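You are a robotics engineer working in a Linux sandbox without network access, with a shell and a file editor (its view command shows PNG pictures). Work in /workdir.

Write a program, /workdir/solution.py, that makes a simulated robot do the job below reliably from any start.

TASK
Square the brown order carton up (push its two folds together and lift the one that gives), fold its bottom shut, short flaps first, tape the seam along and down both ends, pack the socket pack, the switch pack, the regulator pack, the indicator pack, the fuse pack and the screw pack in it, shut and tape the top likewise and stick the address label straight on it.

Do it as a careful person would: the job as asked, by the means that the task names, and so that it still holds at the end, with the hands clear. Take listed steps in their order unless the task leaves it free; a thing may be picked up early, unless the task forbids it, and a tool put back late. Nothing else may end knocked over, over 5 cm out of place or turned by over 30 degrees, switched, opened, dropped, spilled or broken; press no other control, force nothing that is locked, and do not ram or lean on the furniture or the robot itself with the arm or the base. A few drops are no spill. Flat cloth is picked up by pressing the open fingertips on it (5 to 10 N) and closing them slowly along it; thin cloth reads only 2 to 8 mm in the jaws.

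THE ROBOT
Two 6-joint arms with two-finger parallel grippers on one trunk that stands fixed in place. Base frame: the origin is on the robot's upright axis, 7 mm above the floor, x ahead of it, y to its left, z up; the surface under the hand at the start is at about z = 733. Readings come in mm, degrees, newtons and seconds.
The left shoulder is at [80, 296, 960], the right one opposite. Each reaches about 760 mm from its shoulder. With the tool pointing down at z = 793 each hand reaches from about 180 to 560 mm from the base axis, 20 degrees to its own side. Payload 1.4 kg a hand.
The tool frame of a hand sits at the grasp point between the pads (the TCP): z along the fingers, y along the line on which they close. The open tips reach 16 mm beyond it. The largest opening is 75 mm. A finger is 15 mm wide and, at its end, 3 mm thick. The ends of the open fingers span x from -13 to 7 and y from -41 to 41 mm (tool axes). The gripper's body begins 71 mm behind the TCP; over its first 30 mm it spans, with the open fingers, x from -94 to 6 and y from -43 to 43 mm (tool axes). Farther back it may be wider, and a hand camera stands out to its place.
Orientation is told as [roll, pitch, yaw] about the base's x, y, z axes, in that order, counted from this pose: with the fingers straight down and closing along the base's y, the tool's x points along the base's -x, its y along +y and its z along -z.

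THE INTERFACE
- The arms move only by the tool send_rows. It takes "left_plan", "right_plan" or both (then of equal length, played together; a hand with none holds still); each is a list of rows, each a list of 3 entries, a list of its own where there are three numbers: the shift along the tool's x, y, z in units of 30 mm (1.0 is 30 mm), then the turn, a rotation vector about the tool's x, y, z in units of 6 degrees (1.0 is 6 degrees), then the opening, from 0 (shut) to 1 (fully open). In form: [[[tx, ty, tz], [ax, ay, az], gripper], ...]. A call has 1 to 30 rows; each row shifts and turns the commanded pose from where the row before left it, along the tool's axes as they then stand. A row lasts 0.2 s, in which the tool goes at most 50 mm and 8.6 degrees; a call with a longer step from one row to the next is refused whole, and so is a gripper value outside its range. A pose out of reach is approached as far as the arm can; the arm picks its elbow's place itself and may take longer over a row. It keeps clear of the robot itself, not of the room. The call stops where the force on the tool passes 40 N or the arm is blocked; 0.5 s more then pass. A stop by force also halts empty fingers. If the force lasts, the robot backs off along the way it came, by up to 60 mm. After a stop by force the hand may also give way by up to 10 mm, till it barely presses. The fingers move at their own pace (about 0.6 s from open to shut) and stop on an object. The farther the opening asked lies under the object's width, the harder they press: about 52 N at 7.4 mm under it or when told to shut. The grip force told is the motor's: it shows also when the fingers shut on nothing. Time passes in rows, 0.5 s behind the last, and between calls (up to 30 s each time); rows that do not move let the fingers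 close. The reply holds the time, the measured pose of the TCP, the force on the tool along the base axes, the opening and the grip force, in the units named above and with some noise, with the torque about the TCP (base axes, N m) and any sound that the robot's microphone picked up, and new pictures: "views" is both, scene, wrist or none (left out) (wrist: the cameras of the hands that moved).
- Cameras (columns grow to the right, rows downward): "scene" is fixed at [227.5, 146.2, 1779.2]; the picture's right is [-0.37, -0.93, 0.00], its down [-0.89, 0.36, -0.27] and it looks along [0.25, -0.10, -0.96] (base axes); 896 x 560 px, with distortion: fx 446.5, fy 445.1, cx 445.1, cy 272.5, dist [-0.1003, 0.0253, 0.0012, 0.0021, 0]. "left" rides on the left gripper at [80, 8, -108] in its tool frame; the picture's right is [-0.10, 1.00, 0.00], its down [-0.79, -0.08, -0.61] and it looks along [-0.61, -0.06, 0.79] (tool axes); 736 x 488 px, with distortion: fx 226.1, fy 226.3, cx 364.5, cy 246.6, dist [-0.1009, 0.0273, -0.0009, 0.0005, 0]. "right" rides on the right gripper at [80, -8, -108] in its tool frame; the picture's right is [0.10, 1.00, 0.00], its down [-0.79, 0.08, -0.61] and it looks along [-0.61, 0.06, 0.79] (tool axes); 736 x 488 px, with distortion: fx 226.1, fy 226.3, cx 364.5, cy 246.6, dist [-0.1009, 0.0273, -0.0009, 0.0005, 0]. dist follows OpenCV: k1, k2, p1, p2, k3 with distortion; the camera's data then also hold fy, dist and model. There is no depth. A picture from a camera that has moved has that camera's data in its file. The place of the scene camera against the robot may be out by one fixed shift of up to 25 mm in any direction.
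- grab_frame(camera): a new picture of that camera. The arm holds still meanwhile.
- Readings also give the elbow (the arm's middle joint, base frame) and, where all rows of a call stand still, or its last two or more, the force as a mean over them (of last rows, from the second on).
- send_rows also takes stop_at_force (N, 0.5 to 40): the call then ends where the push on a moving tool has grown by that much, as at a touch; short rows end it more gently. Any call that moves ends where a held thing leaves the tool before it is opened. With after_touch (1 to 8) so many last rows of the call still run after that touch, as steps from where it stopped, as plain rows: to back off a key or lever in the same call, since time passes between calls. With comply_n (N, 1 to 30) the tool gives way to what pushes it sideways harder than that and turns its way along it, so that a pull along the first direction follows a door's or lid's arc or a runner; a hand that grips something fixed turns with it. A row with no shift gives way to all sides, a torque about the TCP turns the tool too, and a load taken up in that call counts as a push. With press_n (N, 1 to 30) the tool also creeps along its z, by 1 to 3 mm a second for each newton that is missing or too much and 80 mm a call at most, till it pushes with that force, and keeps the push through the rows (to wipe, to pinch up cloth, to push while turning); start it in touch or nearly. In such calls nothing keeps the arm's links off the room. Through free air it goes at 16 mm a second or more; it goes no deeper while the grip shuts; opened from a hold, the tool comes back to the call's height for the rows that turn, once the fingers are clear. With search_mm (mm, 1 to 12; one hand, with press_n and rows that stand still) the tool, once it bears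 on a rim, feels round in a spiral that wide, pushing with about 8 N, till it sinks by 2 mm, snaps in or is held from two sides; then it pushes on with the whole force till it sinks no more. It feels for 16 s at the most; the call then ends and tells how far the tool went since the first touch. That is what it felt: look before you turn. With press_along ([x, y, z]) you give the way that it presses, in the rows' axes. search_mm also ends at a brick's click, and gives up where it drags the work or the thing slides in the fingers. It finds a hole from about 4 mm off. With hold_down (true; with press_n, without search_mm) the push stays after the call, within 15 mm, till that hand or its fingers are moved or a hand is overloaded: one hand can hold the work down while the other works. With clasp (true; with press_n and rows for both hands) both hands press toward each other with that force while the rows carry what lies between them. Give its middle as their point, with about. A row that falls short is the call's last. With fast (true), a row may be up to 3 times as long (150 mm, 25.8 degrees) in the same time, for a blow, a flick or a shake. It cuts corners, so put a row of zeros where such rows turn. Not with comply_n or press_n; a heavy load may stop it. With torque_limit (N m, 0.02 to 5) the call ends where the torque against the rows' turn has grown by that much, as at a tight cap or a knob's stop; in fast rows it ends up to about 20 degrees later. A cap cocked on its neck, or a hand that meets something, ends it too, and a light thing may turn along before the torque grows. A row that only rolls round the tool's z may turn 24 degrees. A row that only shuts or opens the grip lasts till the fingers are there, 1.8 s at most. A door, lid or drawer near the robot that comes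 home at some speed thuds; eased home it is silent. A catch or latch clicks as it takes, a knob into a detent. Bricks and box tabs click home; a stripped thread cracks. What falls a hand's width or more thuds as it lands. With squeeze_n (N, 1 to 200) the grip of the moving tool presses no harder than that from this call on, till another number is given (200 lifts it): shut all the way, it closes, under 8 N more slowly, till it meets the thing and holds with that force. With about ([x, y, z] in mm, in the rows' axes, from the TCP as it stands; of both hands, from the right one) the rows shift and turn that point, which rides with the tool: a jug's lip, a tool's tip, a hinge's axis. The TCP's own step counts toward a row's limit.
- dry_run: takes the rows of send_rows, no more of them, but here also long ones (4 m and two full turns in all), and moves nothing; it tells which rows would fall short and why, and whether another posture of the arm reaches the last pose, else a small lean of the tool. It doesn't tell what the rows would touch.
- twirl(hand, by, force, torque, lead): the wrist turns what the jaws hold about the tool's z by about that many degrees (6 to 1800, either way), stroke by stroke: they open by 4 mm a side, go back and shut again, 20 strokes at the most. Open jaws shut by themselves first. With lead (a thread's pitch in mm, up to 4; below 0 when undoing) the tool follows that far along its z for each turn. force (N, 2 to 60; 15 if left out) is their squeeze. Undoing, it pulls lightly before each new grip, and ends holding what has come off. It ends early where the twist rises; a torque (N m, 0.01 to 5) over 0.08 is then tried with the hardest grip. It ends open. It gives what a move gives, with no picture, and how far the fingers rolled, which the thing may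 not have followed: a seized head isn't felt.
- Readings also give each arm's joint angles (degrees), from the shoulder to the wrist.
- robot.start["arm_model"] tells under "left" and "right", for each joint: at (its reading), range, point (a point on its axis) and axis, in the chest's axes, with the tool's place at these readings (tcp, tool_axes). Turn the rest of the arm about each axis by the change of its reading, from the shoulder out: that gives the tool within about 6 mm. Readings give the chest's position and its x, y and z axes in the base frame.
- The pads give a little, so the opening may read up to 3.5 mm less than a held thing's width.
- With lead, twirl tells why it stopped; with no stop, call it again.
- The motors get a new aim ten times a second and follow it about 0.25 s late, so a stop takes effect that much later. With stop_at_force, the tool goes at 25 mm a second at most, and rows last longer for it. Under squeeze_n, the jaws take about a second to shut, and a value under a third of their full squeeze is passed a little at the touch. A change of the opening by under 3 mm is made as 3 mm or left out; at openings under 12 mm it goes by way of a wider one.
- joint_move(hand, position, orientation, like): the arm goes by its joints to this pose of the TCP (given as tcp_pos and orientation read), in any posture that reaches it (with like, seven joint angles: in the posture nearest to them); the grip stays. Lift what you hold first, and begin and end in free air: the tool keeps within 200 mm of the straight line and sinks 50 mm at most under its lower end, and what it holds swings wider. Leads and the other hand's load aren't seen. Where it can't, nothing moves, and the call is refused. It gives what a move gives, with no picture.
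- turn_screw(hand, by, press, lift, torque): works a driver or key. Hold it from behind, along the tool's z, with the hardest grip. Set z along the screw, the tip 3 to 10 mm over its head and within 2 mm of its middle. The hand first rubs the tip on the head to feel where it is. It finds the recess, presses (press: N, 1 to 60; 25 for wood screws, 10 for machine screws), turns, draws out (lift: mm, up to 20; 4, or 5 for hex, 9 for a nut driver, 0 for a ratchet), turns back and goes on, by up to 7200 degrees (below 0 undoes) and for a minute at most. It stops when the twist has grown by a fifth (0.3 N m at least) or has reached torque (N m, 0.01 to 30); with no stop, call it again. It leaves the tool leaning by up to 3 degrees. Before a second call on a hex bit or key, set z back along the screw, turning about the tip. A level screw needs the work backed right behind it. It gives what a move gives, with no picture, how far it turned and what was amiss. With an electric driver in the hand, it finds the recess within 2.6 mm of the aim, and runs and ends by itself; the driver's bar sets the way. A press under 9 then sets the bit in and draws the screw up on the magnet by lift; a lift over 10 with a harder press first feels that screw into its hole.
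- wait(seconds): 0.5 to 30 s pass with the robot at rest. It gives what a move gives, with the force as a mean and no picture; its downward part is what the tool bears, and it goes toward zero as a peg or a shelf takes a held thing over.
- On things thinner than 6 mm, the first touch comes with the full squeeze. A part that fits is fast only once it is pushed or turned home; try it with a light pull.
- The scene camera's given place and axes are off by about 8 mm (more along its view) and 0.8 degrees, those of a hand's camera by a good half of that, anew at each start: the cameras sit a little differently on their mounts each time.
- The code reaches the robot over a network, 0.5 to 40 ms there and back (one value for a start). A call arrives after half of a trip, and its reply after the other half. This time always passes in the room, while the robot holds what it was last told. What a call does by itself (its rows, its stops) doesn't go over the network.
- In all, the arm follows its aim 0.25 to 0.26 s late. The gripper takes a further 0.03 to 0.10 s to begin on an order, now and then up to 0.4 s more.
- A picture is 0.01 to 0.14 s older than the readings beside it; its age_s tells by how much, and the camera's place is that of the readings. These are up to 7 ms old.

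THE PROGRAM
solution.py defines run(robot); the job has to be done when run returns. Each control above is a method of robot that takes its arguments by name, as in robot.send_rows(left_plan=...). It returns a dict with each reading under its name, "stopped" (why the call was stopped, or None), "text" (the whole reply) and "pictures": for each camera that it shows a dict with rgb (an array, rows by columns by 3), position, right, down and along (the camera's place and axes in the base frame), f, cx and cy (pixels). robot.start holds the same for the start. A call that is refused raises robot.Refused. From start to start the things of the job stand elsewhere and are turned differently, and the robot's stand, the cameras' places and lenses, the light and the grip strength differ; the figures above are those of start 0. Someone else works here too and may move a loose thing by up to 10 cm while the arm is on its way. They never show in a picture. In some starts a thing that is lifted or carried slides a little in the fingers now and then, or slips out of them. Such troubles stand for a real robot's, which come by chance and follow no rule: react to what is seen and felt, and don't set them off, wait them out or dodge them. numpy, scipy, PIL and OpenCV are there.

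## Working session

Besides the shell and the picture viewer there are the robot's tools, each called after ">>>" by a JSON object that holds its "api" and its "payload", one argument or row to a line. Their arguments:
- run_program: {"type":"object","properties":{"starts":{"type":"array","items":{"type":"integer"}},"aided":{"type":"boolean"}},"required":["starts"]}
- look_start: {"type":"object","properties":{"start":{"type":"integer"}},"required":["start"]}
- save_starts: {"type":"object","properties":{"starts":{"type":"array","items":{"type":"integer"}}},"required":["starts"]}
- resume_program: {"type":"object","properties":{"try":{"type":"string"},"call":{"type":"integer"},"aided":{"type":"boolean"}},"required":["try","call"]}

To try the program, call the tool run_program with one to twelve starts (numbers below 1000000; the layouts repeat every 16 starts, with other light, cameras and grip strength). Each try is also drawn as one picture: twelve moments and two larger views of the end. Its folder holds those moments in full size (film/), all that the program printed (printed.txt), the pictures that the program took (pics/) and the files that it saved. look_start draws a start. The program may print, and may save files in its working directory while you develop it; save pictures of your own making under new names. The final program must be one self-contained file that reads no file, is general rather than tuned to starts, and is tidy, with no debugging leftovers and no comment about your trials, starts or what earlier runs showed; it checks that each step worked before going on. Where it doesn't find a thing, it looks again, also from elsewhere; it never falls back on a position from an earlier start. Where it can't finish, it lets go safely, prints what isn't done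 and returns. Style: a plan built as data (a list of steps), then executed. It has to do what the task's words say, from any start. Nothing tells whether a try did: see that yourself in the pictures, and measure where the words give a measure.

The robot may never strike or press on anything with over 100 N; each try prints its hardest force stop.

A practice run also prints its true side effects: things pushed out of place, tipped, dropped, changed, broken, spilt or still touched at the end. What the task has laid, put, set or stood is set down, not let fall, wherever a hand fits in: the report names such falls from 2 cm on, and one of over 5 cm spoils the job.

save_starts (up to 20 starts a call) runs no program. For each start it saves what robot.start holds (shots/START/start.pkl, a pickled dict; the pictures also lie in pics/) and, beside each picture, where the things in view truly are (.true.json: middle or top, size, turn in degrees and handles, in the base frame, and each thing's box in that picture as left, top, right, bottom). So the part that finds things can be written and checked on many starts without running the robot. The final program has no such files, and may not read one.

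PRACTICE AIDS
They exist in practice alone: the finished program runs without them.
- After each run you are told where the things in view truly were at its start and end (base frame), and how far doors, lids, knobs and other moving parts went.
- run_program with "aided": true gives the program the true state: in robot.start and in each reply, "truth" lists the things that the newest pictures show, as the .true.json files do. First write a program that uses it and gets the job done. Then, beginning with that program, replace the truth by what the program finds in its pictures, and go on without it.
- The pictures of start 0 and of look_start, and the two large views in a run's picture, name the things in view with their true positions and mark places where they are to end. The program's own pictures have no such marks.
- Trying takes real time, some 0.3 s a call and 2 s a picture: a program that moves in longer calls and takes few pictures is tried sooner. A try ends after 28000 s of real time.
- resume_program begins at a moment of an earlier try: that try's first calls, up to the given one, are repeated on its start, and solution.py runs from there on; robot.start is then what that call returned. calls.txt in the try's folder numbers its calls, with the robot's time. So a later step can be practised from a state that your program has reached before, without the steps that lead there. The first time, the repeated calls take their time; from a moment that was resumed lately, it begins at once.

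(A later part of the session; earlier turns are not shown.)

```bash
cd /workdir; cat src/e_job.py src/f_things.py
```

```text
# ---------------------------------------------------------------- getting about and looking

BODY = block(-100, 145, -425, 425, 600, 890)
HOME = (-10, 0, 90, 60, 90, 0)
VIAS = [HOME, (-30, 10, 90, 10, 60, 0), (15, -10, 80, 50, 90, 0)]
# Postures that show the table from many sides, so that the arms' own errors come out.
SURVEY = [(12, 14, 147, -34, 43, 58), (52, -16, 136, 17, 110, 49), (4, 30, 101, -8, 24, 91), (4, 36, 91, 79, 55, 77),
          (-23, 27, 110, 73, 64, 33), (21, 30, 83, 39, 51, 13), (-19, 40, 78, 67, 26, -78), (-34, -12, 142, -5, 22, -67),
          (-23, 9, 137, -21, 48, -63), (23, 30, 87, 55, 52, -107), (44, -15, 137, 49, 116, -108)]
OVERVIEW = [(20, -8, 112, 60, 128, -96), (40, 9, 70, 79, 119, -101), (1, 14, 50, 78, 118, -79)]


class Job(Rig):
    """The robot together with what it knows of the room."""

    def __init__(self, robot):
        super().__init__(robot)
        self.world = World(self.arm)
        self.station = self.gun_home = None

    def other(self, hand):
        return self.right if hand == "left" else self.left

    def scene(self, *without):
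        return Scene([BODY, self.world.tabletop(0, 900, -1700, 50, -60, 0), *self.world.solids(*without)])

    def ease(self, hand, ways, scene, skip=TIP_BALLS):
        """How well some poses suit the arm: the least of its room and of twice its joints' slack."""
        arm = self.arm[hand]
        ease = 2 * min(map(arm.slack, ways))
        return ease - 100 if ease < 0 else min(ease, *(scene.room(arm.balls(way)[skip:ARM_BALLS]) for way in ways))

    def easiest(self, hand, make, options, *without, enough=16):
        """Of the options for a function that makes ways, the first that suits well, or else the best."""
        scene, best = self.scene(*without), (-np.inf, None)
        for option in options:
            best = max(best, (self.ease(hand, make(*option), scene), option), key=lambda pair: pair[0])
            if best[0] >= enough:
                break
        if best[0] < 8 or VERBOSE: print('  !ease', hand, round(best[0]), best[1])  #DEV
        return make(*best[1])

    def route(self, hand, goal, others):
        """The shortest chain of joint moves that keeps clear of the room and of the other arm's balls."""
        arm, scene = self.arm[hand], self.scene()
        ends = [arm.goal.but(force=NOTHING), goal]
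        vias = [end.but(up * EZ - back * end.R[:, 2]) for end in ends for up, back in ((60, 0), (150, 0), (40, 80))]
        vias += [arm.posture(arm.joints(end) - lift) for end in ends for lift in vec((0, 20, 0, 0, 0, 0), (0, 45, 0, 0, 0, 0))]
        nodes = ends + [via.but(grip=goal.grip) for via in vias + list(map(arm.posture, VIAS)) if arm.slack(via) > 1]
        joints = list(map(arm.joints, nodes))

        def room(way):
            spheres = arm.balls(way.but(grip=goal.grip if norm(way.p - arm.goal.p) > 70 else None))
            return min(scene.room(spheres), apart(spheres, others) - 15)

        tight = [(end.p, room(end)) for end in ends]

        @lru_cache(None)
        def spare(i, j):
            ways = map(arm.posture, np.linspace(joints[i], joints[j], 3 + int(length(i, j) / 3)))
            return min(room(way) - min(22, *(min(had, 16) + .12 * norm(way.p - p) - 4 for p, had in tight)) for way in ways)

        def length(i, j):
            return norm((joints[i] - joints[j]) * (1, 1, 1, .6, .5, .4))

        chains = [(0, *between, 1) for count in range(3) for between in itertools.permutations(range(2, len(nodes)), count)]
        best = (-np.inf, None)
        for stops in sorted(chains, key=lambda stops: sum(map(length, stops, stops[1:])) + 5 * len(stops)):
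            best = max(best, (min(map(spare, stops, stops[1:])), stops))
            if best[0] >= 0:
                break
        if best[0] < 0 or tight[1][1] < 5: print('  !route', hand, round(best[0]), best[1], [round(t[1]) for t in tight], goal.point)  #DEV
        if best[0] < -25:
            raise Trouble(f"the {hand} hand has no free way")
        return [nodes[i] for i in best[1][1:]]

    def travel(self, **goals):
        """Through free air; both hands go at once where they cannot meet."""
        where = {hand: arm.balls(arm.goal) for hand, arm in self.arm.items()}
        paths = {}
        for hand in sorted(goals, key=lambda hand: -apart(self.arm[hand].balls(goals[hand]), where[self.other(hand).hand])):
            arm = self.arm[hand]
            pace = (28, 4.5) if arm.load[0] > 2 else (38, 6.8)
            paths[hand] = arm.swing(self.route(hand, goals[hand], where[self.other(hand).hand]), *pace)
            where[hand] = arm.balls(goals[hand])
        if len(paths) == 2 and all(apart(*(self.arm[hand].balls(path[min(i, len(path) - 1)]) for hand, path in paths.items())) > 40
                                   for i in range(max(map(len, paths.values())))):
            self.play(paths)
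        else:
            for hand, path in paths.items():
                self.play({hand: path})
        self.check_arrival(*goals)

    def check_arrival(self, *hands):
        for hand in hands:
            if norm(self.arm[hand].point() - self.arm[hand].goal.point) > 18:
                raise Trouble(f"the {hand} hand is held up")

    def go_home(self, *hands):
        self.travel(**{hand: self.arm[hand].posture(HOME) for hand in hands})

    def shoot(self, *hands):
        pictures = self.pictures(hands)
        return [View(pictures[hand], self.arm[hand], self.other(hand)) for hand in hands]

    def views(self, *hands):
        return self.world.balance(self.shoot(*hands))

    def gaze(self, hand, target):
        """A pose from which the hand's camera looks down on the target."""
        line = (target - shoulder(hand)) * (1, 1, 0)
        radius = np.clip(norm(line) - 310, 150, 280)
        eye = shoulder(hand) * (1, 1, 0) + unit(line) * radius + (self.world.level + 390) * EZ
        return Way(eye, aim(bearing(line), min(76, bearing((norm(line) - radius, eye[2] - target[2])) + 16)), CAMERA, 75)

    def behold(self, thing):
        """Views of a thing from both empty hands."""
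        hands = [hand for hand, arm in self.arm.items() if not arm.load[0]]
        self.travel(**{hand: self.gaze(hand, thing.corners().mean(0)) for hand in hands})
        return self.views(*hands)

    def overview(self):
        views, hands = [], [hand for hand, arm in self.arm.items() if not arm.load[0]]
        for q in OVERVIEW:
            self.travel(**{hand: self.arm[hand].posture(q, 75) for hand in hands})
            views += self.views(*hands)
        return views

    def find(self, thing, views=None):
        """Finds a thing in these views, or from over it, or else from all round."""
        if not any(self.world.find(thing, look()) for look in
                   [lambda: views] * bool(views) + [partial(self.behold, thing), self.overview]):
            raise Trouble(f"the {thing.name} is nowhere to be seen")

    def approach(self, thing, hand, way):
        """Goes to a pose beside a thing and makes sure that the thing is still there."""
        before = thing.x.copy()
        self.travel(**{hand: way})
        if not self.world.find(thing, self.views(hand), False):
            self.find(thing)
            if abs(thing.x - before).max() > 15:
                raise Trouble(f"the {thing.name} lies elsewhere now")
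            self.travel(**{hand: way})


def survey(job):
    views = []
    job.swing(**{hand: arm.posture(HOME, 75) for hand, arm in job.arm.items()})
    for q in SURVEY + OVERVIEW:
        job.swing(**{hand: arm.posture(q) for hand, arm in job.arm.items()})
        views += job.shoot(*HANDS)
    job.world.survey(views)
    job.station = choose_station(job.world)
    for arm in job.arm.values():
        arm.rest()


def choose_station(world):
    """Where the carton is worked on: between the arms, well on the table and clear of the feeder."""
    edge = world.corner[:2] @ cs(world.corner[2]) / cs(world.corner[2])[0]
    x = np.clip(edge + 110, 425, 460)
    return vec(x, max(10, *(y + 300 - max(0, far - x - 100) for far, y, _ in world.feeder.corners())), 0)


# ---------------------------------------------------------------- taking things and setting them down

def hover(way):
    return way.but(38 * EZ - 30 * way.R[:, 2], grip=min(75, way.grip + 36))


def grasp_ease(job, hand, grasp, x, scene):
    way = grasp.on(*job.world.pose(x)).but(grip=min(75, grasp.grip + 20))
    ease = job.ease(hand, [way, hover(way)], scene)
    return ease if ease < 0 else min(ease, job.ease(hand, [way.but(8 * EZ)], scene, 0))


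def usable(job, hand, thing, grasps, *places, least=5):
    """Those grasps that suit the thing where it lies and at these places, the easy ones first."""
    scene = job.scene(thing)
    eases = [min(grasp_ease(job, hand, grasp, x, scene) for x in (thing.x, *places)) for grasp in grasps]
    return [grasps[i] for i in sorted(range(len(grasps)), key=lambda i: -min(eases[i], 12)) if eases[i] >= least]


def holds(arm, width):
    return -5 < arm.width - width < 4.5


def reseat(thing):
    """Tells the arm where the weight and the bulk of what it holds now are."""
    seat, (weight, middle) = thing.seat(), thing.weight
    thing.holder.load = weight, (middle - seat.p) @ seat.R
    thing.holder.cargo = np.column_stack([(thing.bulk[:, :3] - seat.p) @ seat.R, thing.bulk[:, 3]])


def part_with(thing):
    """Notes that the thing is out of the hand, about where the hand had it."""
    origin, axes = thing.pose()
    thing.holder.load, thing.holder.cargo = (0, NOTHING), np.zeros((0, 4))
    thing.holder, thing.x = None, vec(*origin[:2], bearing(axes[:, 0]))


def take(job, hand, thing, grasp, squeeze):
    arm = job.arm[hand]
    job.approach(thing, hand, hover(grasp.on(*thing.pose())))
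    way = grasp.on(*thing.pose())
    job.move(14, **{hand: [hover(way).but(-20 * EZ), way.but(grip=min(75, way.grip + 20))]})
    job.jaws(hand, 0, 6, squeeze_n=squeeze)
    miss = arm.point() - way.point  #DEV
    if not holds(arm, grasp.grip):
        raise Trouble(f"the jaws closed to {arm.width:.0f} mm on the {thing.name}")
    thing.holder, thing.grasp, thing.source, thing.x = arm, grasp, thing.x, np.zeros(3)
    reseat(thing)
    job.move(14, **{hand: hover(way).but(grip=0)})
    print('   took', thing.name, 'miss', miss, 'width', arm.width, terr(thing, now()))  #DEV
    check_hold(thing)


def check_hold(thing):
    if not holds(thing.holder, thing.grasp.grip):
        raise Trouble(f"the {thing.name} has slipped")


def gauge_seat(job, thing, views):
    """Measures how the thing sits between the jaws."""
    before = thing.x.copy()
    fit = refine(thing, views, job.world.things, (14, 8, 4, 3), vec(6, 6, 5))
    note(job.world, thing, before, fit)  #DEV
    if fit < .15:
        thing.x = before
    reseat(thing)


def release(job, thing, play):
    """Opens the jaws by so much."""
    arm = thing.holder
    check_hold(thing)
    part_with(thing)
    job.jaws(arm.hand, 0, 1)
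    job.jaws(arm.hand, min(75, thing.grasp.grip + play), squeeze_n=200)


def put(job, thing, x):
    hand, way = thing.holder.hand, thing.seat().but(grip=0).on(*job.world.pose(x))
    job.travel(**{hand: hover(way).but(grip=0)})
    job.move(12, **{hand: [way.but(30 * EZ), way.but(4 * EZ), way.but(EZ), way.but(-2 * EZ)]})
    print('   down', job.arm[hand].point() - way.point, terr(thing, now()))  #DEV
    job.check_arrival(hand)
    release(job, thing, 20)
    job.move(20, **{hand: hover(way).but(grip=None)})


def berths(job, hand, thing, turns, room):
    """Free places for the thing within the hand's reach: first those with that much room around them."""
    world = job.world
    gap, inside = gaps([*work_zone(job), *world.solids(thing)]), gaps(world.brinks())
    outline = np.vstack([np.linspace(solid[0], np.roll(solid[0], 1, 0), 4).reshape(-1, 3) for _, solid in thing.build()])
    places = []
    for azimuth, turn in itertools.product(SIDE[hand] * np.arange(-24, 80, 3), turns):
        middles, axes = shoulder(hand) + np.arange(220, 530, 12)[:, None] * heading(azimuth), rot(EZ, azimuth + turn)
        free = np.minimum(gap(middles[:, None] + outline @ axes.T).min(1), inside(middles + axes @ thing.weight[1]) - 25)
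        places += [(-min(had, room), -k, abs(azimuth), *middle[:2], azimuth + turn)
                   for k, (middle, had) in enumerate(zip(middles, free)) if had >= 8]
    return [vec(*place[3:]) for place in sorted(places)]


def berth(job, hand, thing, grasps, later, turns, room):
    """One of the grasps, and a free place to take the thing to, at which one of the later grasps suits."""
    scene = job.scene(thing)
    for x in berths(job, hand, thing, turns, room):
        if any(grasp_ease(job, hand, grasp, x, scene) >= 11 for grasp in later):
            for grasp in grasps[:4]:
                if grasp_ease(job, hand, grasp, x, scene) >= 9:
                    return grasp, x
    raise Trouble(f"there is no free place for the {thing.name}")


def in_the_way(job, thing):
    return gaps(work_zone(job))(thing.corners()).min() < 2


# ---------------------------------------------------------------- the tape gun

# To carry the gun, the hand's camera is on the side of the handle's end; to tape, on that of the roll.
CARRYING = [Way(vec(along, 0, 24), aim(0, pitch), grip=20) for pitch, along in ((90, 30), (78, 32), (66, 35), (55, 38))]
TAPING = [Way(vec(35, 0, 24), aim(180, 105), grip=20)]


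def park_gun(job):
    """Leaves the gun beside the work, turned so that the hand can take it for taping."""
    gun = job.world.gun
    if not in_the_way(job, gun) and usable(job, "right", gun, TAPING):
        return
    grasp, x = berth(job, "right", gun, usable(job, "right", gun, CARRYING + TAPING, least=2), TAPING,
                     range(72, 289, 12), 30)
    print('  park', x)  #DEV
    take_gun(job, grasp)
    put(job, gun, x)
    job.find(gun, job.views("right"))


def take_gun(job, grasp):
    gun = job.world.gun
    try:
        take(job, "right", gun, grasp, 200)
    finally:
        if job.gun_home is None and gun.holder:
            job.gun_home = gun.source


def return_gun(job):
    gun = job.world.gun
    if not usable(job, "right", gun, CARRYING + TAPING, job.gun_home, least=0):
        grasp, x = berth(job, "right", gun, usable(job, "right", gun, CARRYING + TAPING, least=2), CARRYING[2:3],
                         (90, -90, 78, -78), 30)
        take_gun(job, grasp)
        put(job, gun, x)
    for grasp in usable(job, "right", gun, CARRYING + TAPING, job.gun_home, least=0)[:1]:
        take_gun(job, grasp)
        put(job, gun, job.gun_home)
        job.find(gun, job.views("right"))
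    if norm((gun.x - job.gun_home)[:2]) > 20 or abs(wrap(gun.x[2] - job.gun_home[2])) > 10:
        raise Trouble("the tape gun is not back in its place")


# ---------------------------------------------------------------- the packs

PACK_SQUEEZE = 14
# Where each pack goes in the carton (across, along, over the table), the fingers' pitch and lean there, and the
# sides from which it may be taken. All stay out of the arcs through which the short flaps are over-bent.
SLOTS = {"socket pack": (35, 27, 7, 80, 18, (0, 180)), "switch pack": (-29, 8, 7, 71, -10, (90, -90)),
         "regulator pack": (36, -27, 7, 80, 18, (0, 180)), "indicator pack": (-28, -57, 7, 66, -7, (90, -90)),
         "fuse pack": (31, 1, 50, 89, 12, (90, -90)), "screw pack": (-27, 2, 49, 89, -8, (90, -90))}


def pack_grasps(pack, pitches, azimuths=(90, -90), skews=(0,), back=-5, depth=26):
    x, y, z = PACKS[pack.name][1]
    return [Way(max(9, z - depth) * EZ - back * heading(azimuth), aim(azimuth + skew, pitch), TIP, x if azimuth % 180 else y)
            for skew in skews for pitch in pitches for azimuth in azimuths]


def packing_grasps(pack):
    *_, pitch, _, sides = SLOTS[pack.name]
    return pack_grasps(pack, [pitch], sides, back=7 if pitch < 85 else -5, depth=15)


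def draw_in(job, pack):
    """Pulls a pack that is out of easy reach nearer, with a fingertip on its top."""
    world, height = job.world, PACKS[pack.name][1][2]
    gap = gaps([*world.solids(pack), *world.brinks()])
    line = (pack.pose()[0] - shoulder("left")) * (1, 1, 0)
    corners = pack.corners()
    pulls = [far * heading(bearing(-line) + turn) for far in (30, 50, 70, 90, 110) for turn in range(-90, 91, 15)]
    pulls = [pull for pull in pulls if gap(corners + pull).min() >= 12
             and gap(corners + np.linspace(pull / 4, pull, 6)[:, None]).min() >= 4]
    if not pulls:
        raise Trouble(f"the {pack.name} is hemmed in")
    pull = min(pulls, key=lambda pull: max(400, norm(line + pull)) - min(30, gap(corners + pull).min()))

    def stroke(pitch, roll):
        top = Way(pack.pose()[0] + (height + 2) * EZ + 6 * unit(pull), aim(bearing(line), pitch, roll), TIP, 0)
        return [top.but(40 * EZ - 30 * unit(line)), top.but(10 * EZ), top, top.but(force=-3 * EZ),
                top.but(pull / 8, force=unit(pull) - 3 * EZ), top.but(pull, force=unit(pull) - 3 * EZ),
                top.but(pull), top.but(pull + 45 * EZ)]

    options = [(pitch, roll) for pitch in (60, 50, 42, 35, 30) for roll in (0, 90, -90)]
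    job.approach(pack, "left", job.easiest("left", stroke, options)[0].but(grip=75))
    ways = job.easiest("left", stroke, options)
    job.travel(left=ways[0])
    job.move(10, left=ways[1:])
    pack.x[:2] += pull[:2]
    job.jaws("left", 75)
    job.find(pack, job.views("left"))


def ready(job, pack):
    """Sees to it that the pack lies beside the work, where the hand can take it for packing."""
    for _ in range(5):
        if not in_the_way(job, pack) and usable(job, "left", pack, packing_grasps(pack)):
            return
        grasps = usable(job, "left", pack, pack_grasps(pack, (85, 70, 58, 48, 100, 112), (90, -90, 0, 180))
                        + pack_grasps(pack, (70, 58, 48), skews=(12, -12)))
        if not grasps:
            print('  draw', pack.name, pack.x)  #DEV
            draw_in(job, pack)
            continue
        grasp, x = berth(job, "left", pack, grasps, packing_grasps(pack), (-90, 90, 0, 180), 28)
        print('  stage', pack.name, pack.x, x)  #DEV
        take(job, "left", pack, grasp, PACK_SQUEEZE)
        put(job, pack, x)
    raise Trouble(f"the {pack.name} is out of reach")


def gather_packs(job, only_in_the_way):
    for pack in sorted(job.world.things[3:], key=lambda pack: norm(pack.pose()[0] - shoulder("left"))):
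        if in_the_way(job, pack) or not only_in_the_way:
            ready(job, pack)


def stow(job, name):
    world = job.world
    pack, carton = next(pack for pack in world.packs if pack.name == name), world.carton
    across, along, height, _, lean, _ = SLOTS[name]
    if pack not in world.things:
        return
    place_carton(job, packing_place(job), 30, 10)
    ready(job, pack)
    grasp = usable(job, "left", pack, packing_grasps(pack))[0]
    take(job, "left", pack, grasp, PACK_SQUEEZE)

    def way(up, share):
        tilt = 14 + share * (lean - 14)
        axes = rot(EY, -tilt) @ rot(EZ, 90 - bearing(grasp.R[:, 0]))
        origin = vec(18 + share * (across - 18), along, height + grasp.grip / 2 * abs(cs(tilt)[1]) + up)
        return pack.seat().but(grip=0).on(origin, axes).on(*carton.pose())

    job.travel(left=way(205 - height, 0), right=job.gaze("right", carton.pose()[0] - 150 * EY))
    views = job.views(*HANDS)
    gauge_seat(job, pack, views)
    before = carton.x.copy()
    job.find(carton, views)
    if abs(carton.x - before)[:3].max() > 20:
        raise Trouble("the carton stands elsewhere now")
    ways = [way(190 - height, 0), way(110 - height, .55), way(58 - .6 * height, 1), way(3, 1), way(-2, 1)]
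    print('  slot', [round(job.ease('left', [w], job.scene())) for w in ways], round(job.left.slack(way(205 - height, 0))), job.left.joints(ways[-1]).round())  #DEV
    job.move(12, left=ways)
    release(job, pack, 7)
    world.things.remove(pack)
    job.move(16, left=[way.but(grip=None) for way in ways[2::-1]] + [ways[0].but(10 * EZ, grip=75)])
    peek(job, *HANDS)  #DEV
```

```bash
cd /workdir; cat src/h_plan.py; cat my/dev.py my/mk.py my/sum.sh my/last.sh my/v1.py my/ed.py
```

```text
# ---------------------------------------------------------------- the label

LABEL_SPOT = vec(28, 0, UPRIGHT_RIM + 2 * BOARD)


def label_place(job):
    """The first place to the left at which the carton leaves the tape gun's own place free."""
    gun, carton = job.world.gun, job.world.carton
    gap = gaps([gun.corners(job.gun_home)])
    places = [vec(job.station[0], y, 0, *carton.x[3:]) for y in range(0, 161, 20)]
    return max(places, key=lambda x: min(45, gap(carton.corners(x)).min()))[:3]


def stick_label(job):
    world, carton, feeder = job.world, job.world.carton, job.world.feeder

    def peel(pitch, twist):
        return [Way(vec(along - 57, 0, 75.5 + up), aim(0, pitch, twist), TIP, grip).on(*feeder.pose())
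                for along, up, grip in ((-45, 45, 75), (-25, 0, 10 + pitch), (17, 0, 10 + pitch), (17, 5, 0), (15, 15, 0),
                                        (10, 25, 0), (0, 35, 0), (-15, 50, 0), (-25, 70, 0), (-25, 150, 0))]

    def held(along, up, grip=0):
        return Way(LABEL_SPOT + (0, along - 38, up), aim(90, 30, twist), TIP, grip).on(*carton.pose())

    def finger(along, up, push=0):
        return Way(LABEL_SPOT + (0, along - 38, up), aim(-50, 50), PAD, 0, -push * EZ).on(*carton.pose())

    def dab(along, push):
        return [finger(along, 16), finger(along, 1), finger(along, 1, push)]

    twist = 90
    options = [(pitch, twist) for pitch in (20, 28, 36, 44)]
    job.approach(feeder, "right", job.easiest("right", peel, options)[0])
    ways = job.easiest("right", peel, options)
    job.move(8, right=ways[:3])
    job.jaws("right", 0)
    job.move(5, right=ways[3:])
    job.travel(left=job.gaze("left", carton.pose()[0]), right=held(0, 130))
    peek(job, *HANDS)  #DEV
    job.move(8, right=held(0, 8))
    peek(job, *HANDS)  #DEV
    job.travel(left=finger(70, 40))
    job.move(6, left=dab(70, 5) + dab(70, 5)[1::-1] + dab(45, 8))
    job.jaws("right", 11)
    job.move(4, right=held(-60, 8, 11))
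    job.move(right=held(-90, 50, 11))
    for last, along in zip((45, 25, 5, -10), (25, 5, -10, 88)):
        job.move(8, left=dab(last, 5)[1::-1] + dab(along, 5))
    job.move(12, left=[finger(88, 1), finger(88, 50)])
    job.find(carton)


# ---------------------------------------------------------------- the plan

def station(job):
    return job.station


def closing(end):
    return [(f"set the carton for the {end} flaps", bring_carton, station),
            (f"fold the short {end} flaps", fold_flaps, True),
            (f"turn the carton for the {end} seam", bring_carton, tape_place),
            (f"fold the long {end} flaps", fold_flaps, False),
            (f"tape the {end} seam", tape_seam)]


def make_plan():
    return [("survey the table", survey),
            ("move the tape gun aside", park_gun),
            ("move the packs aside", gather_packs, True),
            ("slide the flat carton to the middle", slide_flat),
            ("bring the packs within reach", gather_packs, False),
            ("square the carton up", square_up),
            ("stand the carton bottom up", roll_over, LYING),
            *closing("bottom"),
            ("set the carton straight", bring_carton, station),
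            ("tip the carton on its side", roll_over, UPTURNED),
            ("stand the carton on its bottom", roll_over, TIPPED),
            *((f"pack the {name}", stow, name) for name in PACKS),
            *closing("top"),
            ("set the carton for the label", bring_carton, label_place),
            ("put the tape gun back", return_gun),
            ("stick the address label on", stick_label),
            ("take the hands away", Job.go_home, *HANDS)]


def let_go(job):
    """After some trouble: eases off, backs away, sets down what is held and looks at everything anew."""
    world = job.world
    held = {thing.holder.hand: thing for thing in world.things if thing.holder}
    for hand, thing in list(held.items()):
        if job.arm[hand].width < thing.grasp.grip - 8:
            part_with(held.pop(hand))
    for arm in job.arm.values():
        arm.rest()
    job.move(**{hand: arm.goal.but(grip=arm.width + 15 if hand not in held and arm.width > arm.grip + 5 else None)
                for hand, arm in job.arm.items()})
    backs = {hand: arm.goal.but(25 * EZ - 35 * arm.goal.R[:, 2] * (hand not in held)) for hand, arm in job.arm.items()}
    job.move(15, **{hand: backs[hand] if arm.slack(backs[hand]) > 0 else arm.goal for hand, arm in job.arm.items()})
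    for thing in held.values():
        put(job, thing, thing.source)
    views = job.behold(world.carton) + job.overview()
    for thing in world.things:
        world.find(thing, views)


def carry_out(job, step):
    _, action, *arguments = step
    for _ in range(TRIES):
        try:
            action(job, *arguments)
            return True
        except Trouble as trouble:
            print(f"{step[0]}: {trouble}")
        try:
            let_go(job)
        except Trouble as trouble:
            print(f"letting go: {trouble}")
    return False


TRIES = 4


def run(robot):
    job, plan = Job(robot), make_plan()
    for i, step in enumerate(plan):
        if not carry_out(job, step):
            print("Not done:", "; ".join(title for title, *_ in plan[i:]))
            return

# ======== dev wrapper
import builtins, pickle, base64, io, time, resource, types
np.set_printoptions(precision=0,suppress=True,linewidth=200,formatter={'float':lambda v:'%.0f'%v})
VERBOSE=False
_out=open('out.txt','w'); _tr=open('trace.txt','w')
def print(*a): builtins.print(SPY.n,*a,file=_out,flush=True); builtins.print(SPY.n,*a,file=_tr,flush=True)
def trace(tag,*a): builtins.print(SPY.n,'    ',tag,*['%.1f'%v for v in a],angles(),file=_tr,flush=True)
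def peek(job,*hands): job.shoot(*hands)
def snap(job): job.take(job.robot.send_rows(left_plan=[[[0,0,0],[0,0,0],job.left.grip/75]],views='scene')); SPY.log.append(dict(n=SPY.n,truth=now()))
class Spy:
    def __init__(s,robot): s.robot=robot; s.n=0; s.start=s.last=robot.start; s.Refused=robot.Refused; s.T={t['name']:t for t in robot.start.get('truth') or []}; s.log=[]; s.job=None; s.pic=0
    def __getattr__(s,name):
        def call(**kw):
            r=getattr(s.robot,name)(**kw); s.n+=1; s.last=r
            extra=[l[:150] for l in r['text'].split('\n') if l and not l.startswith(('time','left_','right_','chest','truth','pictures','stops so far')) and 'joints allow' not in l and len(l)<400 and '.png' not in l]
            if extra and all(l.startswith('heard: rip') for l in extra): trace(str(extra))
            elif extra and not r.get('pictures'): print('  >>',extra)
            for t in r.get('truth') or []: s.T[t['name']]=t
            return r
        return call
def now(): return {t['name']:t for t in SPY.last.get('truth') or []}
def angles():
    return ' '.join(''.join(w[0] for w in n.split()[3:5])+'%d'%round(t['now']) for n,t in sorted(now().items(),key=lambda k:k[0][::-1]) if 'now' in t and abs(t['now'])>1.5 and 'back wall' not in n and 'right wall' not in n)
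def walls():
    T=now(); g=lambda n:vec(*T.get('brown order carton '+n,{}).get('centre',(0,0,0)))
    d=g('left top flap')-g('left wall'); return '%s %s turn %d'%(g('left wall'),g('right wall'),bearing((d[0],-d[2])))
def tpose(T,thing):
    t=T.get({'carton':'brown order carton','tape gun':'red tape gun','label feeder':'address label'}.get(thing.name,thing.name))
    if t is None: return None
    c,y=vec(*t['centre']),t['yaw']
    if thing.name=='carton': return vec(*(c+heading(y+90)*(0,76.75,28.5,-76.75)[thing.world.stance])[:2],y+90)
    if thing.name=='tape gun': return vec(*(c-rot(EZ,y)@vec(93,18.5,0))[:2],y)
    return vec(*c[:2],y+90*(thing.name=='label feeder'))
def togauge(p,g): return vec(*(rot(EZ,g[2])[:2,:2]@(p[:2]-(450,100))+(450,100)+g[:2]),p[2]+g[2])
def gauge(W,T):
    th=[t for t in W.packs+[W.carton,W.feeder] if tpose(T,t) is not None]; A=np.array([tpose(T,t) for t in th]); B=np.array([t.x[:2] for t in th])
    g=solve(lambda g:(np.array([togauge(a,g)[:2] for a in A])-B).ravel(),vec(*np.median(B-A[:,:2],0),0),vec(30,30,2),3,6)[0]
    return vec(*g,W.level-T['socket pack']['foot_top_z'][0])
def terr(thing,T):
    p=tpose(T,thing); g=getattr(thing.world,'gauge',None)
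    if p is None or g is None: return ''
    if thing.holder:
        o,A=thing.pose(); t=T[{'tape gun':'red tape gun'}.get(thing.name,thing.name)]; c=vec(*togauge(vec(*t['centre']),g)[:2],t['centre'][2]+g[3])
        return 'held err %s'%((o+A@(vec(93,18.5,29) if thing.name=='tape gun' else thing.weight[1])-c)@A)
    e=thing.x[:3]-togauge(p,g); e[2]=wrap(e[2],180); return 'err %s'%e
def note(world,thing,before,fit):
    e=terr(thing,now()); d=(thing.x-before)[:3]
    line=('   see',thing.name.split()[0],thing.x,'d',d,'%.2f'%fit,e,angles() if thing.name=='carton' else '')
    big=fit<.35 or abs(d).max()>7 or thing.name=='carton' or (e and max(abs(int(v)) for v in e[e.index('[')+1:-1].split())>5)
    print(*line) if big else builtins.print(SPY.n,*line,file=_tr,flush=True)
class _P(pickle.Pickler):
    def persistent_id(s,o):
        if isinstance(o,Spy): return 'SPY'
        if isinstance(o,(type,types.FunctionType)) and o is not partial and globals().get(o.__name__) is o: return o.__name__
class _U(pickle.Unpickler):
    def persistent_load(s,k): return globals()[k]
def dumps(o): f=io.BytesIO(); _P(f).dump(o); return f.getvalue()
def loads(b): return _U(io.BytesIO(b)).load()
def _pictures(job,hands,old=Rig.pictures):
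    P=old(job,hands); heard,job.heard=job.heard,''
    SPY.log.append(dict(n=SPY.n,job=dumps(job),truth=now(),pictures={h:{k:v for k,v in p.items() if k!='rgb'} for h,p in P.items()})); job.heard=heard
    return P
Rig.pictures=_pictures
STATES=[]; LAST=99; FIRST=None
def before(job,i): pass
def after(job): pass
def run(robot):
    global SPY
    SPY=Spy(robot); plan=make_plan(); first=0; t0=time.time(); saved=[]
    if STATES:
        st=min((pickle.loads(base64.b64decode(s)) for s in STATES),key=lambda s:abs(s['time']-robot.start['time'])+sum(abs(s['tcp'][h]-robot.start[h+'_tcp_pos']).max() for h in HANDS))
        job,first,SPY.n=loads(st['job']),st['next'] if FIRST is None else FIRST,st['n']
        print('resumed',round(st['time']-robot.start['time'],1),[st['tcp'][h]-robot.start[h+'_tcp_pos'] for h in HANDS])
        for a in job.arm.values(): a.read(robot.start)
    else: job=Job(SPY)
    SPY.job=job
    try:
        for i,step in list(enumerate(plan))[first:LAST+1]:
            SPY.step=i; print('==',i,step[0],'t%d real %d'%(SPY.last['time'],time.time()-t0)); before(job,i)
            if not carry_out(job,step): print('FAILED'); return
            if i==0 and SPY.T:
                W=job.world; W.gauge=gauge(W,SPY.T); print('  gauge',W.gauge,'corner',W.corner,'station',job.station,*[terr(t,SPY.T)[4:] for t in W.things])
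            job.heard=''; saved.append(dict(job=dumps(job),next=i+1,n=SPY.n,time=SPY.last['time'],tcp={h:a.told[0] for h,a in job.arm.items()}))
        after(job)
    except SystemExit: pass
    finally:
        print('== end t%d real %d'%(SPY.last['time'],time.time()-t0)); pickle.dump(dict(states=saved,shots=SPY.log),open('log.pkl','wb'))
"""mk.py [last=N] [tries=N] [from=run_start:step,...] [extra=file] [mock=layouts] | final"""
import sys,pickle,base64,glob,subprocess
A=dict(a.split('=') if '=' in a else (a,1) for a in sys.argv[1:])
s=''.join(open(f).read() for f in sorted(glob.glob('/workdir/src/*.py')))
if 'final' in A:
    s=''.join(l for l in s.splitlines(True) if not l.rstrip().endswith('#DEV')); compile(s,'s','exec'); open('/workdir/solution.py','w').write(s); sys.exit()
s+=open('/workdir/my/dev.py').read()+'LAST=%s\n'%A.get('last',99)
if 'tries' in A: s+='TRIES=%s\n'%A['tries']
if 'first' in A: s+='FIRST=%s\n'%A['first']
if 'extra' in A: s+=open('/workdir/my/'+A['extra']).read()
for k in A['from'].split(',') if 'from' in A else []:
    r,i=k.split(':'); st=[x for x in pickle.load(open(f'/workdir/runs/{r}/log.pkl','rb'))['states'] if x['next']==int(i)][0]
    s+='STATES.append(%r)\n'%base64.b64encode(pickle.dumps(st)); print('resume',r,'call',st['n'])
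compile(s,'s','exec'); open('/workdir/solution.py','w').write(s)
if 'mock' in A: subprocess.run('OMP_NUM_THREADS=1 timeout 500 python3 /workdir/my/mock.py '+A['mock'].replace(',',' '),shell=True)
#!/bin/bash
# short summary of the last batch
P=${P:-$(ls /workdir/runs | tail -1 | cut -d_ -f1)}
for D in /workdir/runs/${P}_start${S:-*}; do echo "--- $(basename $D)"; awk '$2=="=="&&$3!="end"{s=$3;next} /   |  (slot|stage|park|gauge|draw|!route)/&&!/tape [0-9]|label at/{next} {print s": "$0}' $D/out.txt | cut -c1-${W:-130} | head -${N:-14}; grep -A30 Traceback $D/printed.txt | tail -4; done
#!/bin/bash
# usage: last.sh [cam] [cols] [width] [crop]
P=$(ls /workdir/runs | tail -1 | cut -d_ -f1)
for D in /workdir/runs/${P}_start${S:-*}; do echo $D; cut -c1-${W:-200} $D/out.txt | tail -${N:-60}; grep -A12 Traceback $D/printed.txt | tail -8; done
[ -n "$1" ] && python3 /workdir/my/mont.py /workdir/my/m.png ${2:-3} ${3:-600} $4 $(ls /workdir/runs/${P}_start${S:-*}/pics/*.png | grep -E "$1" | grep -v /000_)
exit 0
from off import *
r=sys.argv[1]; ims=[]
for a in sys.argv[2:]:
    n,h=int(a[:-1]),a[-1]; job,V=shot(r,n)
    for v in V:
        if v.arm.hand[0]==h.lower(): ims.append(draw(v,job.world,rad=0) if h.isupper() else v.rgb.copy())
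show(ims)
import glob
def sub(f,a,b,n=1):
    f=glob.glob(f'/workdir/src/{f}*')[0] if len(f)==1 else f
    s=open(f).read(); assert a in s,(f,a); open(f,'w').write(s.replace(a,b) if n==0 else s.replace(a,b,n))
def cut(f,a,z,b):
    """replace from a up to (not incl.) z"""
    f=glob.glob(f'/workdir/src/{f}*')[0]; s=open(f).read(); i=s.index(a); j=s.index(z,i+1) if z else len(s); open(f,'w').write(s[:i]+b+s[j:])
```

```bash
cd /workdir; cat src/d_world.py
```

```text
# ---------------------------------------------------------------- the things of the job

PACKS = {"socket pack": ("green", (50, 62, 44)), "switch pack": ("navy", (50, 62, 44)),
         "regulator pack": ("orange", (50, 60, 42)), "indicator pack": ("red", (48, 60, 28)),
         "fuse pack": ("yellow", (48, 60, 32)), "screw pack": ("white", (40, 55, 30))}
# The carton, outside: half its length and width, its board, and a flap's length.
LONG, WIDE, BOARD, FLAP = 113.5, 78.5, 3.5, 75.0
# How high the short flaps' creases lie over the table.
UPTURNED_RIM, UPRIGHT_RIM = 178.0, 106.0
# The length of the table; a wall stands at its right end.
TABLE = 1400


def pack_shape(colour, size):
    x, y, z = size
    return [(colour, block(-x / 2, x / 2, -y / 2, y / 2, z - .1 if colour == "white" else 0, z))]


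def lying_carton(opening):
    """The carton on its front wall, top flaps towards x; its end walls stand at the opening angle."""
    c, s = cs(opening)
    inner = [vec(110, BOARD), vec(-110, BOARD), vec(-110 - 150 * c, BOARD + 150 * s), vec(110 - 150 * c, BOARD + 150 * s)]
    walls = []
    for a, b, half in zip(inner, inner[1:] + inner[:1], (128.5, 125, 128.5, 125)):
        out = BOARD * unit(vec(a[1] - b[1], b[0] - a[0]))
        walls.append(("brown", prism([a, b, b + out, a + out], -half, half)[..., [2, 0, 1]]))
    return walls


def standing_carton(rim, opening, *folds):
    """The carton with four flaps up, folded by these angles: the left, right, far and near one."""
    parts = [block(-WIDE, WIDE, -LONG, LONG, 0, BOARD)] if rim == UPRIGHT_RIM else []
    for side, fold in zip((90, -90, 0, 180), folds):
        out, half, height = (LONG, WIDE, rim) if side % 180 else (WIDE, LONG, rim + BOARD)
        flap = block(-BOARD / 2, BOARD / 2, BOARD - half, half - BOARD, 0, FLAP) @ rot(EY, -fold).T
        parts += [solid @ rot(EZ, side).T for solid in (block(out - BOARD, out, -half, half, 0, height),
                                                        flap + (out - BOARD / 2, 0, height))]
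    return [("brown", solid - solid[..., :1] * cs(opening)[0] * EY) for solid in parts]


def tipped_carton():
    """The carton on its back wall, its shut bottom towards x."""
    return [("brown", block(-100, 85, -LONG, LONG, 0, 2 * WIDE))]


# The carton's shape, and what shapes it at first, after each quarter turn away from the robot.
STANCES = [(lying_carton, (90,)), (partial(standing_carton, UPTURNED_RIM), (90, 0, 0, 0, 0)),
           (tipped_carton, ()), (partial(standing_carton, UPRIGHT_RIM), (90, 0, 0, 0, 0))]
LYING, UPTURNED, TIPPED, UPRIGHT = range(4)
GUN_BULK = [(-45, 0, 30, 16), (-10, 0, 30, 16), (103, 0, 30, 28), (153, 0, 30, 28), (103, 50, 30, 28),
            (153, 50, 30, 28), (195, -15, 27, 25), (233, -33, 15, 14), (233, -33, 45, 14)]


def gun_shape():
    """The tape gun on its side, from the middle of its handle: head, roll, hub and handle."""
    return [(None, prism([(50, -30), (247, -45), (247, -19), (150, 50)], 0, 54)),
            ("amber", prism(disc(128.5, 25, 53), 5.5, 54.5)), ("scarlet", prism(disc(128.5, 25, 33), 54, 55)),
            ("scarlet", block(-59.5, 67, -10, 10, 15, 44.5))]


def feeder_shape():
    """The feeder, from the middle of its label, whose free end lies towards -x."""
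    return [(None, block(-33, 85, -60, 60, 0, 75)), ("white", block(-57, 57, -38, 38, 75.4, 75.5))]


def board_shape():
    return [("white", block(0, 70, -210, 210, 0, 450))]


class World:
    """Where the things are, as far as the hands' cameras have shown."""

    def __init__(self, arms):
        self.arms, self.level, self.grey, self.limits = arms, 741.0, {}, colours()
        self.carton, self.stance = Thing("carton", self, lying_carton, (0, 0, 0, 2)), LYING
        self.gun = Thing("tape gun", self, gun_shape, weight=(4.5, vec(115, 15, 26)), bulk=GUN_BULK)
        self.feeder = Thing("label feeder", self, feeder_shape)
        self.board = Thing("board", self, board_shape)
        self.packs = [Thing(name, self, partial(pack_shape, colour, (x, y, z)), weight=(.8, z / 2 * EZ),
                            bulk=[(i * (x / 2 - 11), j * (y / 2 - 11), 14, 14) for i in (-1, 1) for j in (-1, 1)])
                      for name, (colour, (x, y, z)) in PACKS.items()]
        self.things = [self.carton, self.gun, self.feeder, *self.packs]
        self.corner = NOTHING

    def pose(self, x):
        return vec(x[0], x[1], self.level), rot(EZ, x[2])

    def tabletop(self, *bounds):
        """A block in the axes of the table, counted from its near left corner."""
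        origin, axes = self.pose(self.corner)
        return origin + block(*bounds) @ axes.T

    def brinks(self):
        return [self.tabletop(-500, 0, -1800, 200), self.tabletop(-500, 900, -20, 400)]

    def solids(self, *without):
        standing = [thing for thing in (*self.things, self.board) if thing not in without and thing.holder is None]
        return [self.tabletop(-600, 900, -TABLE - 300, -TABLE - 20, 0, 900),
                *(solid for thing in standing for _, solid in thing.parts())]

    def learn_colours(self, views):
        spots = GRID[65:165:2, 80:330:2] + self.level * EZ
        for hand, arm in self.arms.items():
            own = [view for view in views if view.arm is arm]
            tint = np.median([view.tint() for view in own], 0)
            shades = np.vstack([lookup(view.rgb, pixels)[lookup(view.free, pixels) > .9]
                                for view in own for pixels in [view.project(spots)]]) / tint
            self.grey[hand] = tint * np.median(shades.max(1)[shades.min(1) > .75 * shades.max(1)])
        self.balance(views)
        green, brown = (np.median(hue_image(np.vstack([view.rgb[view.mask[colour] > 0][::9] / view.grey
                                                       for view in views])[None])[0], 0) for colour in ("green", "brown"))
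        self.limits = colours(float(np.clip(green[0] - 119, -9, 9)), float(brown[1]))
        self.balance(views)

    def balance(self, views):
        for view in views:
            view.balance(self.grey[view.arm.hand], self.limits)
        return views

    def adjust(self, residuals, x, spread, noise, rounds):
        """Fits both arms' trims together with some further unknowns."""
        left, right = self.arms.values()

        def whole(y):
            left.trim, right.trim = y[:21].copy(), y[21:42].copy()
            return residuals(y[42:])

        y, r = solve(whole, np.concatenate([left.trim, right.trim, x]), np.concatenate([TRIM_SPREAD, TRIM_SPREAD, spread]),
                     noise, rounds, np.concatenate([TRIM, TRIM, x]))
        return y[42:], r

    def trim_roughly(self, views):
        marks = [landmark(views, colour) for colour in ("green", "yellow", "red", "orange")]

        def residuals(x):
            poses = {view: view.pose() for view in views}
            return 226 * np.concatenate([unit((point - poses[view][0]) @ poses[view][1]) - ray
                                         for point, (_, sights) in zip(x.reshape(-1, 3), marks) for view, ray in sights])

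        x = np.concatenate([point for point, _ in marks])
        for noise in (15, 4):
            x, r = self.adjust(residuals, x, np.tile((60, 60, 8), len(marks)), noise, 3)

    def trim_finely(self, views, things, radii):
        for radius in radii:
            matches = [(view, k, match) for view in views for k, thing in enumerate(things)
                       for match, _ in [edges(view, thing, self.things, radius)] if len(match[0])]

            def residuals(x):
                self.level, halos = x[-1], x[3::4]
                for thing, values in zip(things, x[:-1].reshape(-1, 4)):
                    thing.x[:3] = values[:3]
                poses, corners = {view: view.pose() for view in views}, [thing.corners() for thing in things]
                return np.concatenate([misses(poses[view], corners[k], match) - halos[k]
                                       for view, k, match in matches])

            x = vec(*np.ravel([(*thing.x[:3], 0) for thing in things]), self.level)
            r = self.adjust(residuals, x, vec(*(20, 20, 10, .2) * len(things), 20), max(.8, radius / 5), 2)[1]
        return r

    def spot(self, thing, views, known, exact=True):
        """Searches the whole table for a thing, away from those known; gives how well it fits."""
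        allowed = np.ones(GRID.shape[:2], np.uint8)
        for other in known:
            for _, solid in other.parts() if other is not thing else ():
                paint(allowed, solid, 0)
        if thing is not self.board:
            paint(allowed, np.vstack([self.board.corners(), self.board.corners() + 400 * EX]), 0)
        layers = {colour: self.level + solid[..., 2].max() for colour, solid in thing.build(*thing.x[3:]) if colour}
        yaws = range(-180, 180, 6) if thing is self.gun else range(-90, 90, 6)
        if thing is self.board:
            layers, yaws, allowed = {"white": self.level + 10}, range(-24, 25, 3), allowed * (GRID[..., 0] > 540)
        places, fits = search(thing, views, layers, yaws, cv2.erode(allowed, np.ones((7, 7)))), []
        thing.x[:3] = places[0]
        if not exact:
            return None
        for place in places:
            for turn in (0, 90) if thing in self.packs else (0,):
                thing.x[:3] = place + turn * EZ
                fits.append((refine(thing, views, known), list(thing.x)))
        fit, thing.x[:] = max(fits)
        return fit

    def find_corner(self, views):
        """The table's near edge and its ends: the lines along which the picture changes most."""
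        chart = np.log(overhead(views, "white", self.level) + .2)
        middles = np.array([thing.corners().mean(0) for thing in self.things])

        def contrast(point, inward, span):
            if ((middles - point) @ inward).min() < 15:
                return -np.inf
            line = point + np.arange(*span, 12)[:, None] * cross(EZ, inward)
            inner, outer = lookup(chart, np.array([np.maximum(line, (140, -999, 0)) + side * inward - GRID[0, 0]
                                                   for side in (4, -4)])[..., 1::-1] / CELL) * 255
            return np.clip(inner - outer, -.1, .15).sum()

        _, near, yaw = max((contrast(near * EX, heading(yaw), (-450, 650)), near, yaw)
                           for near in range(150, 460, 3) for yaw in np.arange(-22, 22, .5))
        along = heading(yaw + 90)
        ends = [near * EX + ((middles - near * EX) @ along).min() * along - spare * along for spare in range(190, 320, 3)]
        right = max(ends, key=lambda end: contrast(end, along, (-650, -20))
                    + sum(abs(contrast(end + TABLE * along, -along, (x, x + 200))) for x in (20, 220, 420)))
        self.corner = right + TABLE * along + yaw * EZ

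    def turn_carton_right(self, views):
        """Of the flat carton's two like turns, takes the one that has its flaps' slits in the right place."""
        origin, axes = self.carton.pose()
        other = vec(*(origin - 150 * axes[:, 1])[:2], wrap(self.carton.x[2] + 180), 2)

        def slits(x):
            origin, axes = self.carton.pose(x)
            points = origin + np.array([[(t, u, 11) for u in range(-56, -23)] for t in (-110, -90, -70, 70, 90, 110)]) @ axes.T
            lines = [line for view in views for pixels in [view.project(points)]
                     for line in lookup(view.rgb, pixels)[..., 0][lookup(view.free, pixels).min(1) > .5]]
            return np.mean([line.min() / (np.median(line) + 1e-6) for line in lines])

        self.carton.x = min(self.carton.x, other, key=slits)

    def survey(self, views):
        self.learn_colours(views)
        self.trim_roughly(views)
        self.spot(self.board, views, [], False)
        for i, thing in enumerate(self.things):
            self.spot(thing, views, self.things[:i], False)
        self.turn_carton_right(views)
        self.trim_finely(views, self.things, (14, 8, 5))
        self.turn_carton_right(views)
        fits = {thing: self.spot(thing, views, self.things) for thing in self.things[1:]}
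        r = self.trim_finely(views, [self.carton, *(thing for thing in fits if fits[thing] > .25)], (4, 3))
        self.spot(self.board, views, [], False)
        self.find_corner(views)
        return fits, r

    def find_carton(self, views, flaps=()):
        """Fits the carton's place, turn and squareness, and the folds of these flaps."""
        steps = vec(25, 25, 12, 20 if self.stance == LYING else 4, *(30 if i in flaps else .01 for i in range(4, 8)))
        steps = steps[:len(self.carton.x)]
        cover(self.carton, views, "brown", steps)
        return refine(self.carton, views, self.things, spread=vec(15, 15, 10, *steps[3:] / 5))

    def stand(self, stance, place):
        self.stance, (self.carton.build, shape) = stance, STANCES[stance]
        self.carton.x = vec(*place[:3], *shape)

    def find(self, thing, views, anywhere=True):
        """Looks for a thing where it was and then everywhere; tells whether it was found."""
        before = thing.x.copy()
        if thing is self.carton:
            fit = self.find_carton(views)
        else:
            fit = refine(thing, views, self.things, (12, 6, 3))
            near = fit, list(thing.x)
            if fit < .6 and anywhere:
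                fit, thing.x[:] = max(near, (self.spot(thing, views, self.things) - .1, list(thing.x)))
        note(self, thing, before, fit)  #DEV
        found = fit >= .3 and (anywhere or abs(thing.x - before)[:3].max() < 12)
        if not found:
            thing.x = before
        return found
```

```bash
cd /workdir; ls runs | tail -8; sed -n 1,60p runs/078_start23/out.txt | cut -c1-220
```

```text
076_start9
077_start9
078_start16
078_start17
078_start18
078_start19
078_start20
078_start23
0 == 0 survey the table t0 real 0
29   gauge [-0 2 0 6] corner [90 793 6] station [425 21 0] [0 1 0] [1 3 0] [-1 1 -0] [-0 -1 0] [-0 -0 0] [0 -1 2] [0 0 -0] [-0 0 -0] [-0 0 1]
29 == 1 move the tape gun aside t48 real 104
29   park [458 -407 225]
34    took tape gun miss [-2 0 0] width 21.8 held err [-2 3 0]
37    down [-0 -3 -1] held err [-3 1 -1]
41 == 2 move the packs aside t98 real 134
41   stage switch pack [405 406 45] [496 583 123]
46    took switch pack miss [-2 -0 -2] width 49.0 held err [1 4 -2]
48    down [0 2 2] held err [1 3 -2]
51   stage fuse pack [532 193 -88] [419 659 45]
56    took fuse pack miss [4 0 2] width 47.0 held err [1 5 3]
59    down [-1 3 2] held err [1 5 1]
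62 == 3 slide the flat carton to the middle t144 real 170
65    see carton [314 148 35 2] d [-0 -0 -0] 0.81 err [-0 0 0] lw2
67   >> ["left hand out of reach, approached as far as the arm can: row 7 (row 7: the arm would meet the robot's body; short by 4.0 mm and 1.0 degrees)"]
67 slide the flat carton to the middle: a pose was out of reach
69   >> ["left hand out of reach, approached as far as the arm can: row 3 (row 3: the arm would meet the robot's body; short by 12.0 mm and 0.0 degrees)"]
69 letting go: a pose was out of reach
72    see carton [325 150 26 2] d [12 2 -9] 0.83 err [1 0 0] lw2
77    see carton [420 98 2 2] d [-5 8 2] 0.82 err [0 -0 -0] lw2
77 == 4 bring the packs within reach t179 real 193
77   stage indicator pack [225 330 46] [337 726 -33]
82    took indicator pack miss [-1 -4 -1] width 58.8 held err [-3 -1 -1]
84    down [4 1 0] held err [-4 1 -1]
87 == 5 square the carton up t198 real 207
89    see carton [420 98 2 2] d [-0 -1 0] 0.81 err [0 -1 -0] lw2
94    push 9 345.7 311.5 lw2
94 square the carton up: a finger slid off the carton's fold
104    see carton [420 78 3 2] d [-0 -20 1] 0.79 err [-0 0 -0] 
106    see carton [419 78 3 2] d [-1 -0 0] 0.82 err [-1 -0 -0] lw2
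111    push 9 347.4 312.0 lw2
111 square the carton up: a finger slid off the carton's fold
121    see carton [418 57 4 2] d [-1 -20 1] 0.80 err [-0 1 -0] 
123    see carton [417 57 4 2] d [-0 -0 0] 0.81 err [-1 0 -0] lw2
128    see carton [428 84 0 2] d [3 -7 0] 0.81 err [0 -1 0] lw2
133    push 9 346.7 310.1 lw2
133 square the carton up: a finger slid off the carton's fold
143    see carton [427 70 1 2] d [-1 -14 1] 0.80 err [-0 -0 -0] 
143 FAILED
143 == end t300 real 281
```

```bash
cd /workdir; tail -40 runs/078_start20/out.txt | cut -c1-240; grep -n -i "out of reach" runs/078_start20/printed.txt | head; sed -n 500,506p runs/078_start20/calls.txt | cut -c1-300
```

```text
372    see carton [407 -4 50 91 90 90 0 -0] d [-18 6 -12] 0.62 err [5 -2 1] lw88 bb90 lt81 rt92
374   !route right -3 (0, 2, 9, 1) [32, 67] [182 -203 1144]
376    see carton [405 -4 55 92 90 90 0 -0] d [-20 6 -12] 0.64 err [4 -1 1] lw88 bb90 lt81 rt92
378   !route right -3 (0, 2, 9, 1) [32, 67] [182 -203 1144]
380    see carton [409 -7 56 91 90 90 0 -0] d [-16 3 -11] 0.64 err [4 0 1] lw88 lt81 rt92
382   !route right -3 (0, 2, 9, 1) [32, 67] [182 -203 1144]
384    see carton [410 -6 56 91 90 90 0 0] d [-15 3 -11] 0.64 err [5 -0 2] lw88 lt81 rt92
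386   !route right -3 (0, 2, 9, 1) [32, 67] [182 -203 1144]
388    see carton [409 -6 56 92 90 90 0 0] d [-16 3 -11] 0.66 err [4 -1 1] lw88 bb90 lt81 rt92
388 turn the carton for the top seam: the carton does not go to its place
398    see carton [409 -7 55 92 90 90 0 0] d [-0 -1 -1] 0.72 err [3 -2 0] 
400   !route right -5 (0, 2, 9, 1) [32, 67] [182 -203 1144]
402    see carton [418 -7 54 91 90 90 0 0] d [-7 3 -3] 0.64 err [5 -1 2] lw88 bb90 lt81 rt92
402 == 24 fold the long top flaps t999 real 884
420    held [7 6] [92 90] bb90 fb90 bt90 lt91 rt92 ft90
424    see carton [416 -11 54 91 90 90 60 58] d [-0 -0 -0] 0.69 err [3 -1 0] lw89 bb90 bt53 lt88 rt92 ft53
424 == 25 tape the top seam t1058 real 946
429    took tape gun miss [-1 -1 -0] width 21.8 held err [2 1 -0]
432    see carton [416 -11 54 91 90 90 60 58] d [1 -0 -0] 0.76 err [3 -1 0] lw89 bt53 lt88 rt92 ft53
434    shut [-6 7 -5] lw89 bt90 lt90 rt92 ft89
488   >> ['heard: snap']
489    tape 16 True
493    down [-1 -3 0] held err [2 2 -1]
498    see carton [415 -9 54 91 90 90 90 90] d [-0 0 0] 0.72 err [2 1 0] lw89 bb90 bt90 lt90 rt92 ft90
498 == 26 set the carton for the label t1183 real 1099
502    see carton [432 24 38 91 90 90 90 90] d [12 -7 8] 0.72 err [2 -3 -0] lw89 bb90 bt90 lt90 rt91 ft90
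503   >> ["left hand out of reach, approached as far as the arm can: row 8 (row 8: the arm would meet the robot's body; short by 5.0 mm and 0.0 degrees)"]
503 set the carton for the label: a pose was out of reach
504   >> ["left hand out of reach, approached as far as the arm can: row 1 (row 1: the arm would meet the robot's body; short by 5.0 mm and 1.0 degrees)"]
504 letting go: a pose was out of reach
505   >> ["left hand out of reach, approached as far as the arm can: row 1 (row 1: the arm would meet the robot's body; short by 9.0 mm and 1.0 degrees)"]
505 set the carton for the label: a pose was out of reach
506   >> ["left hand out of reach, approached as far as the arm can: row 1 (row 1: the arm would meet the robot's body; short by 6.0 mm and 1.0 degrees)"]
506 letting go: a pose was out of reach
507   >> ["left hand out of reach, approached as far as the arm can: row 1 (row 1: the arm would meet the robot's body; short by 9.0 mm and 1.0 degrees)"]
507 set the carton for the label: a pose was out of reach
508   >> ["left hand out of reach, approached as far as the arm can: row 1 (row 1: the arm would meet the robot's body; short by 6.0 mm and 1.0 degrees)"]
508 letting go: a pose was out of reach
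508 FAILED
508 == end t1205 real 1115
500 1193.2 s send_rows
501 1197.4 s send_rows
502 1198.1 s send_rows
503 1200.8 s send_rows
504 1201.5 s send_rows
505 1202.6 s send_rows
506 1203.3 s send_rows
```

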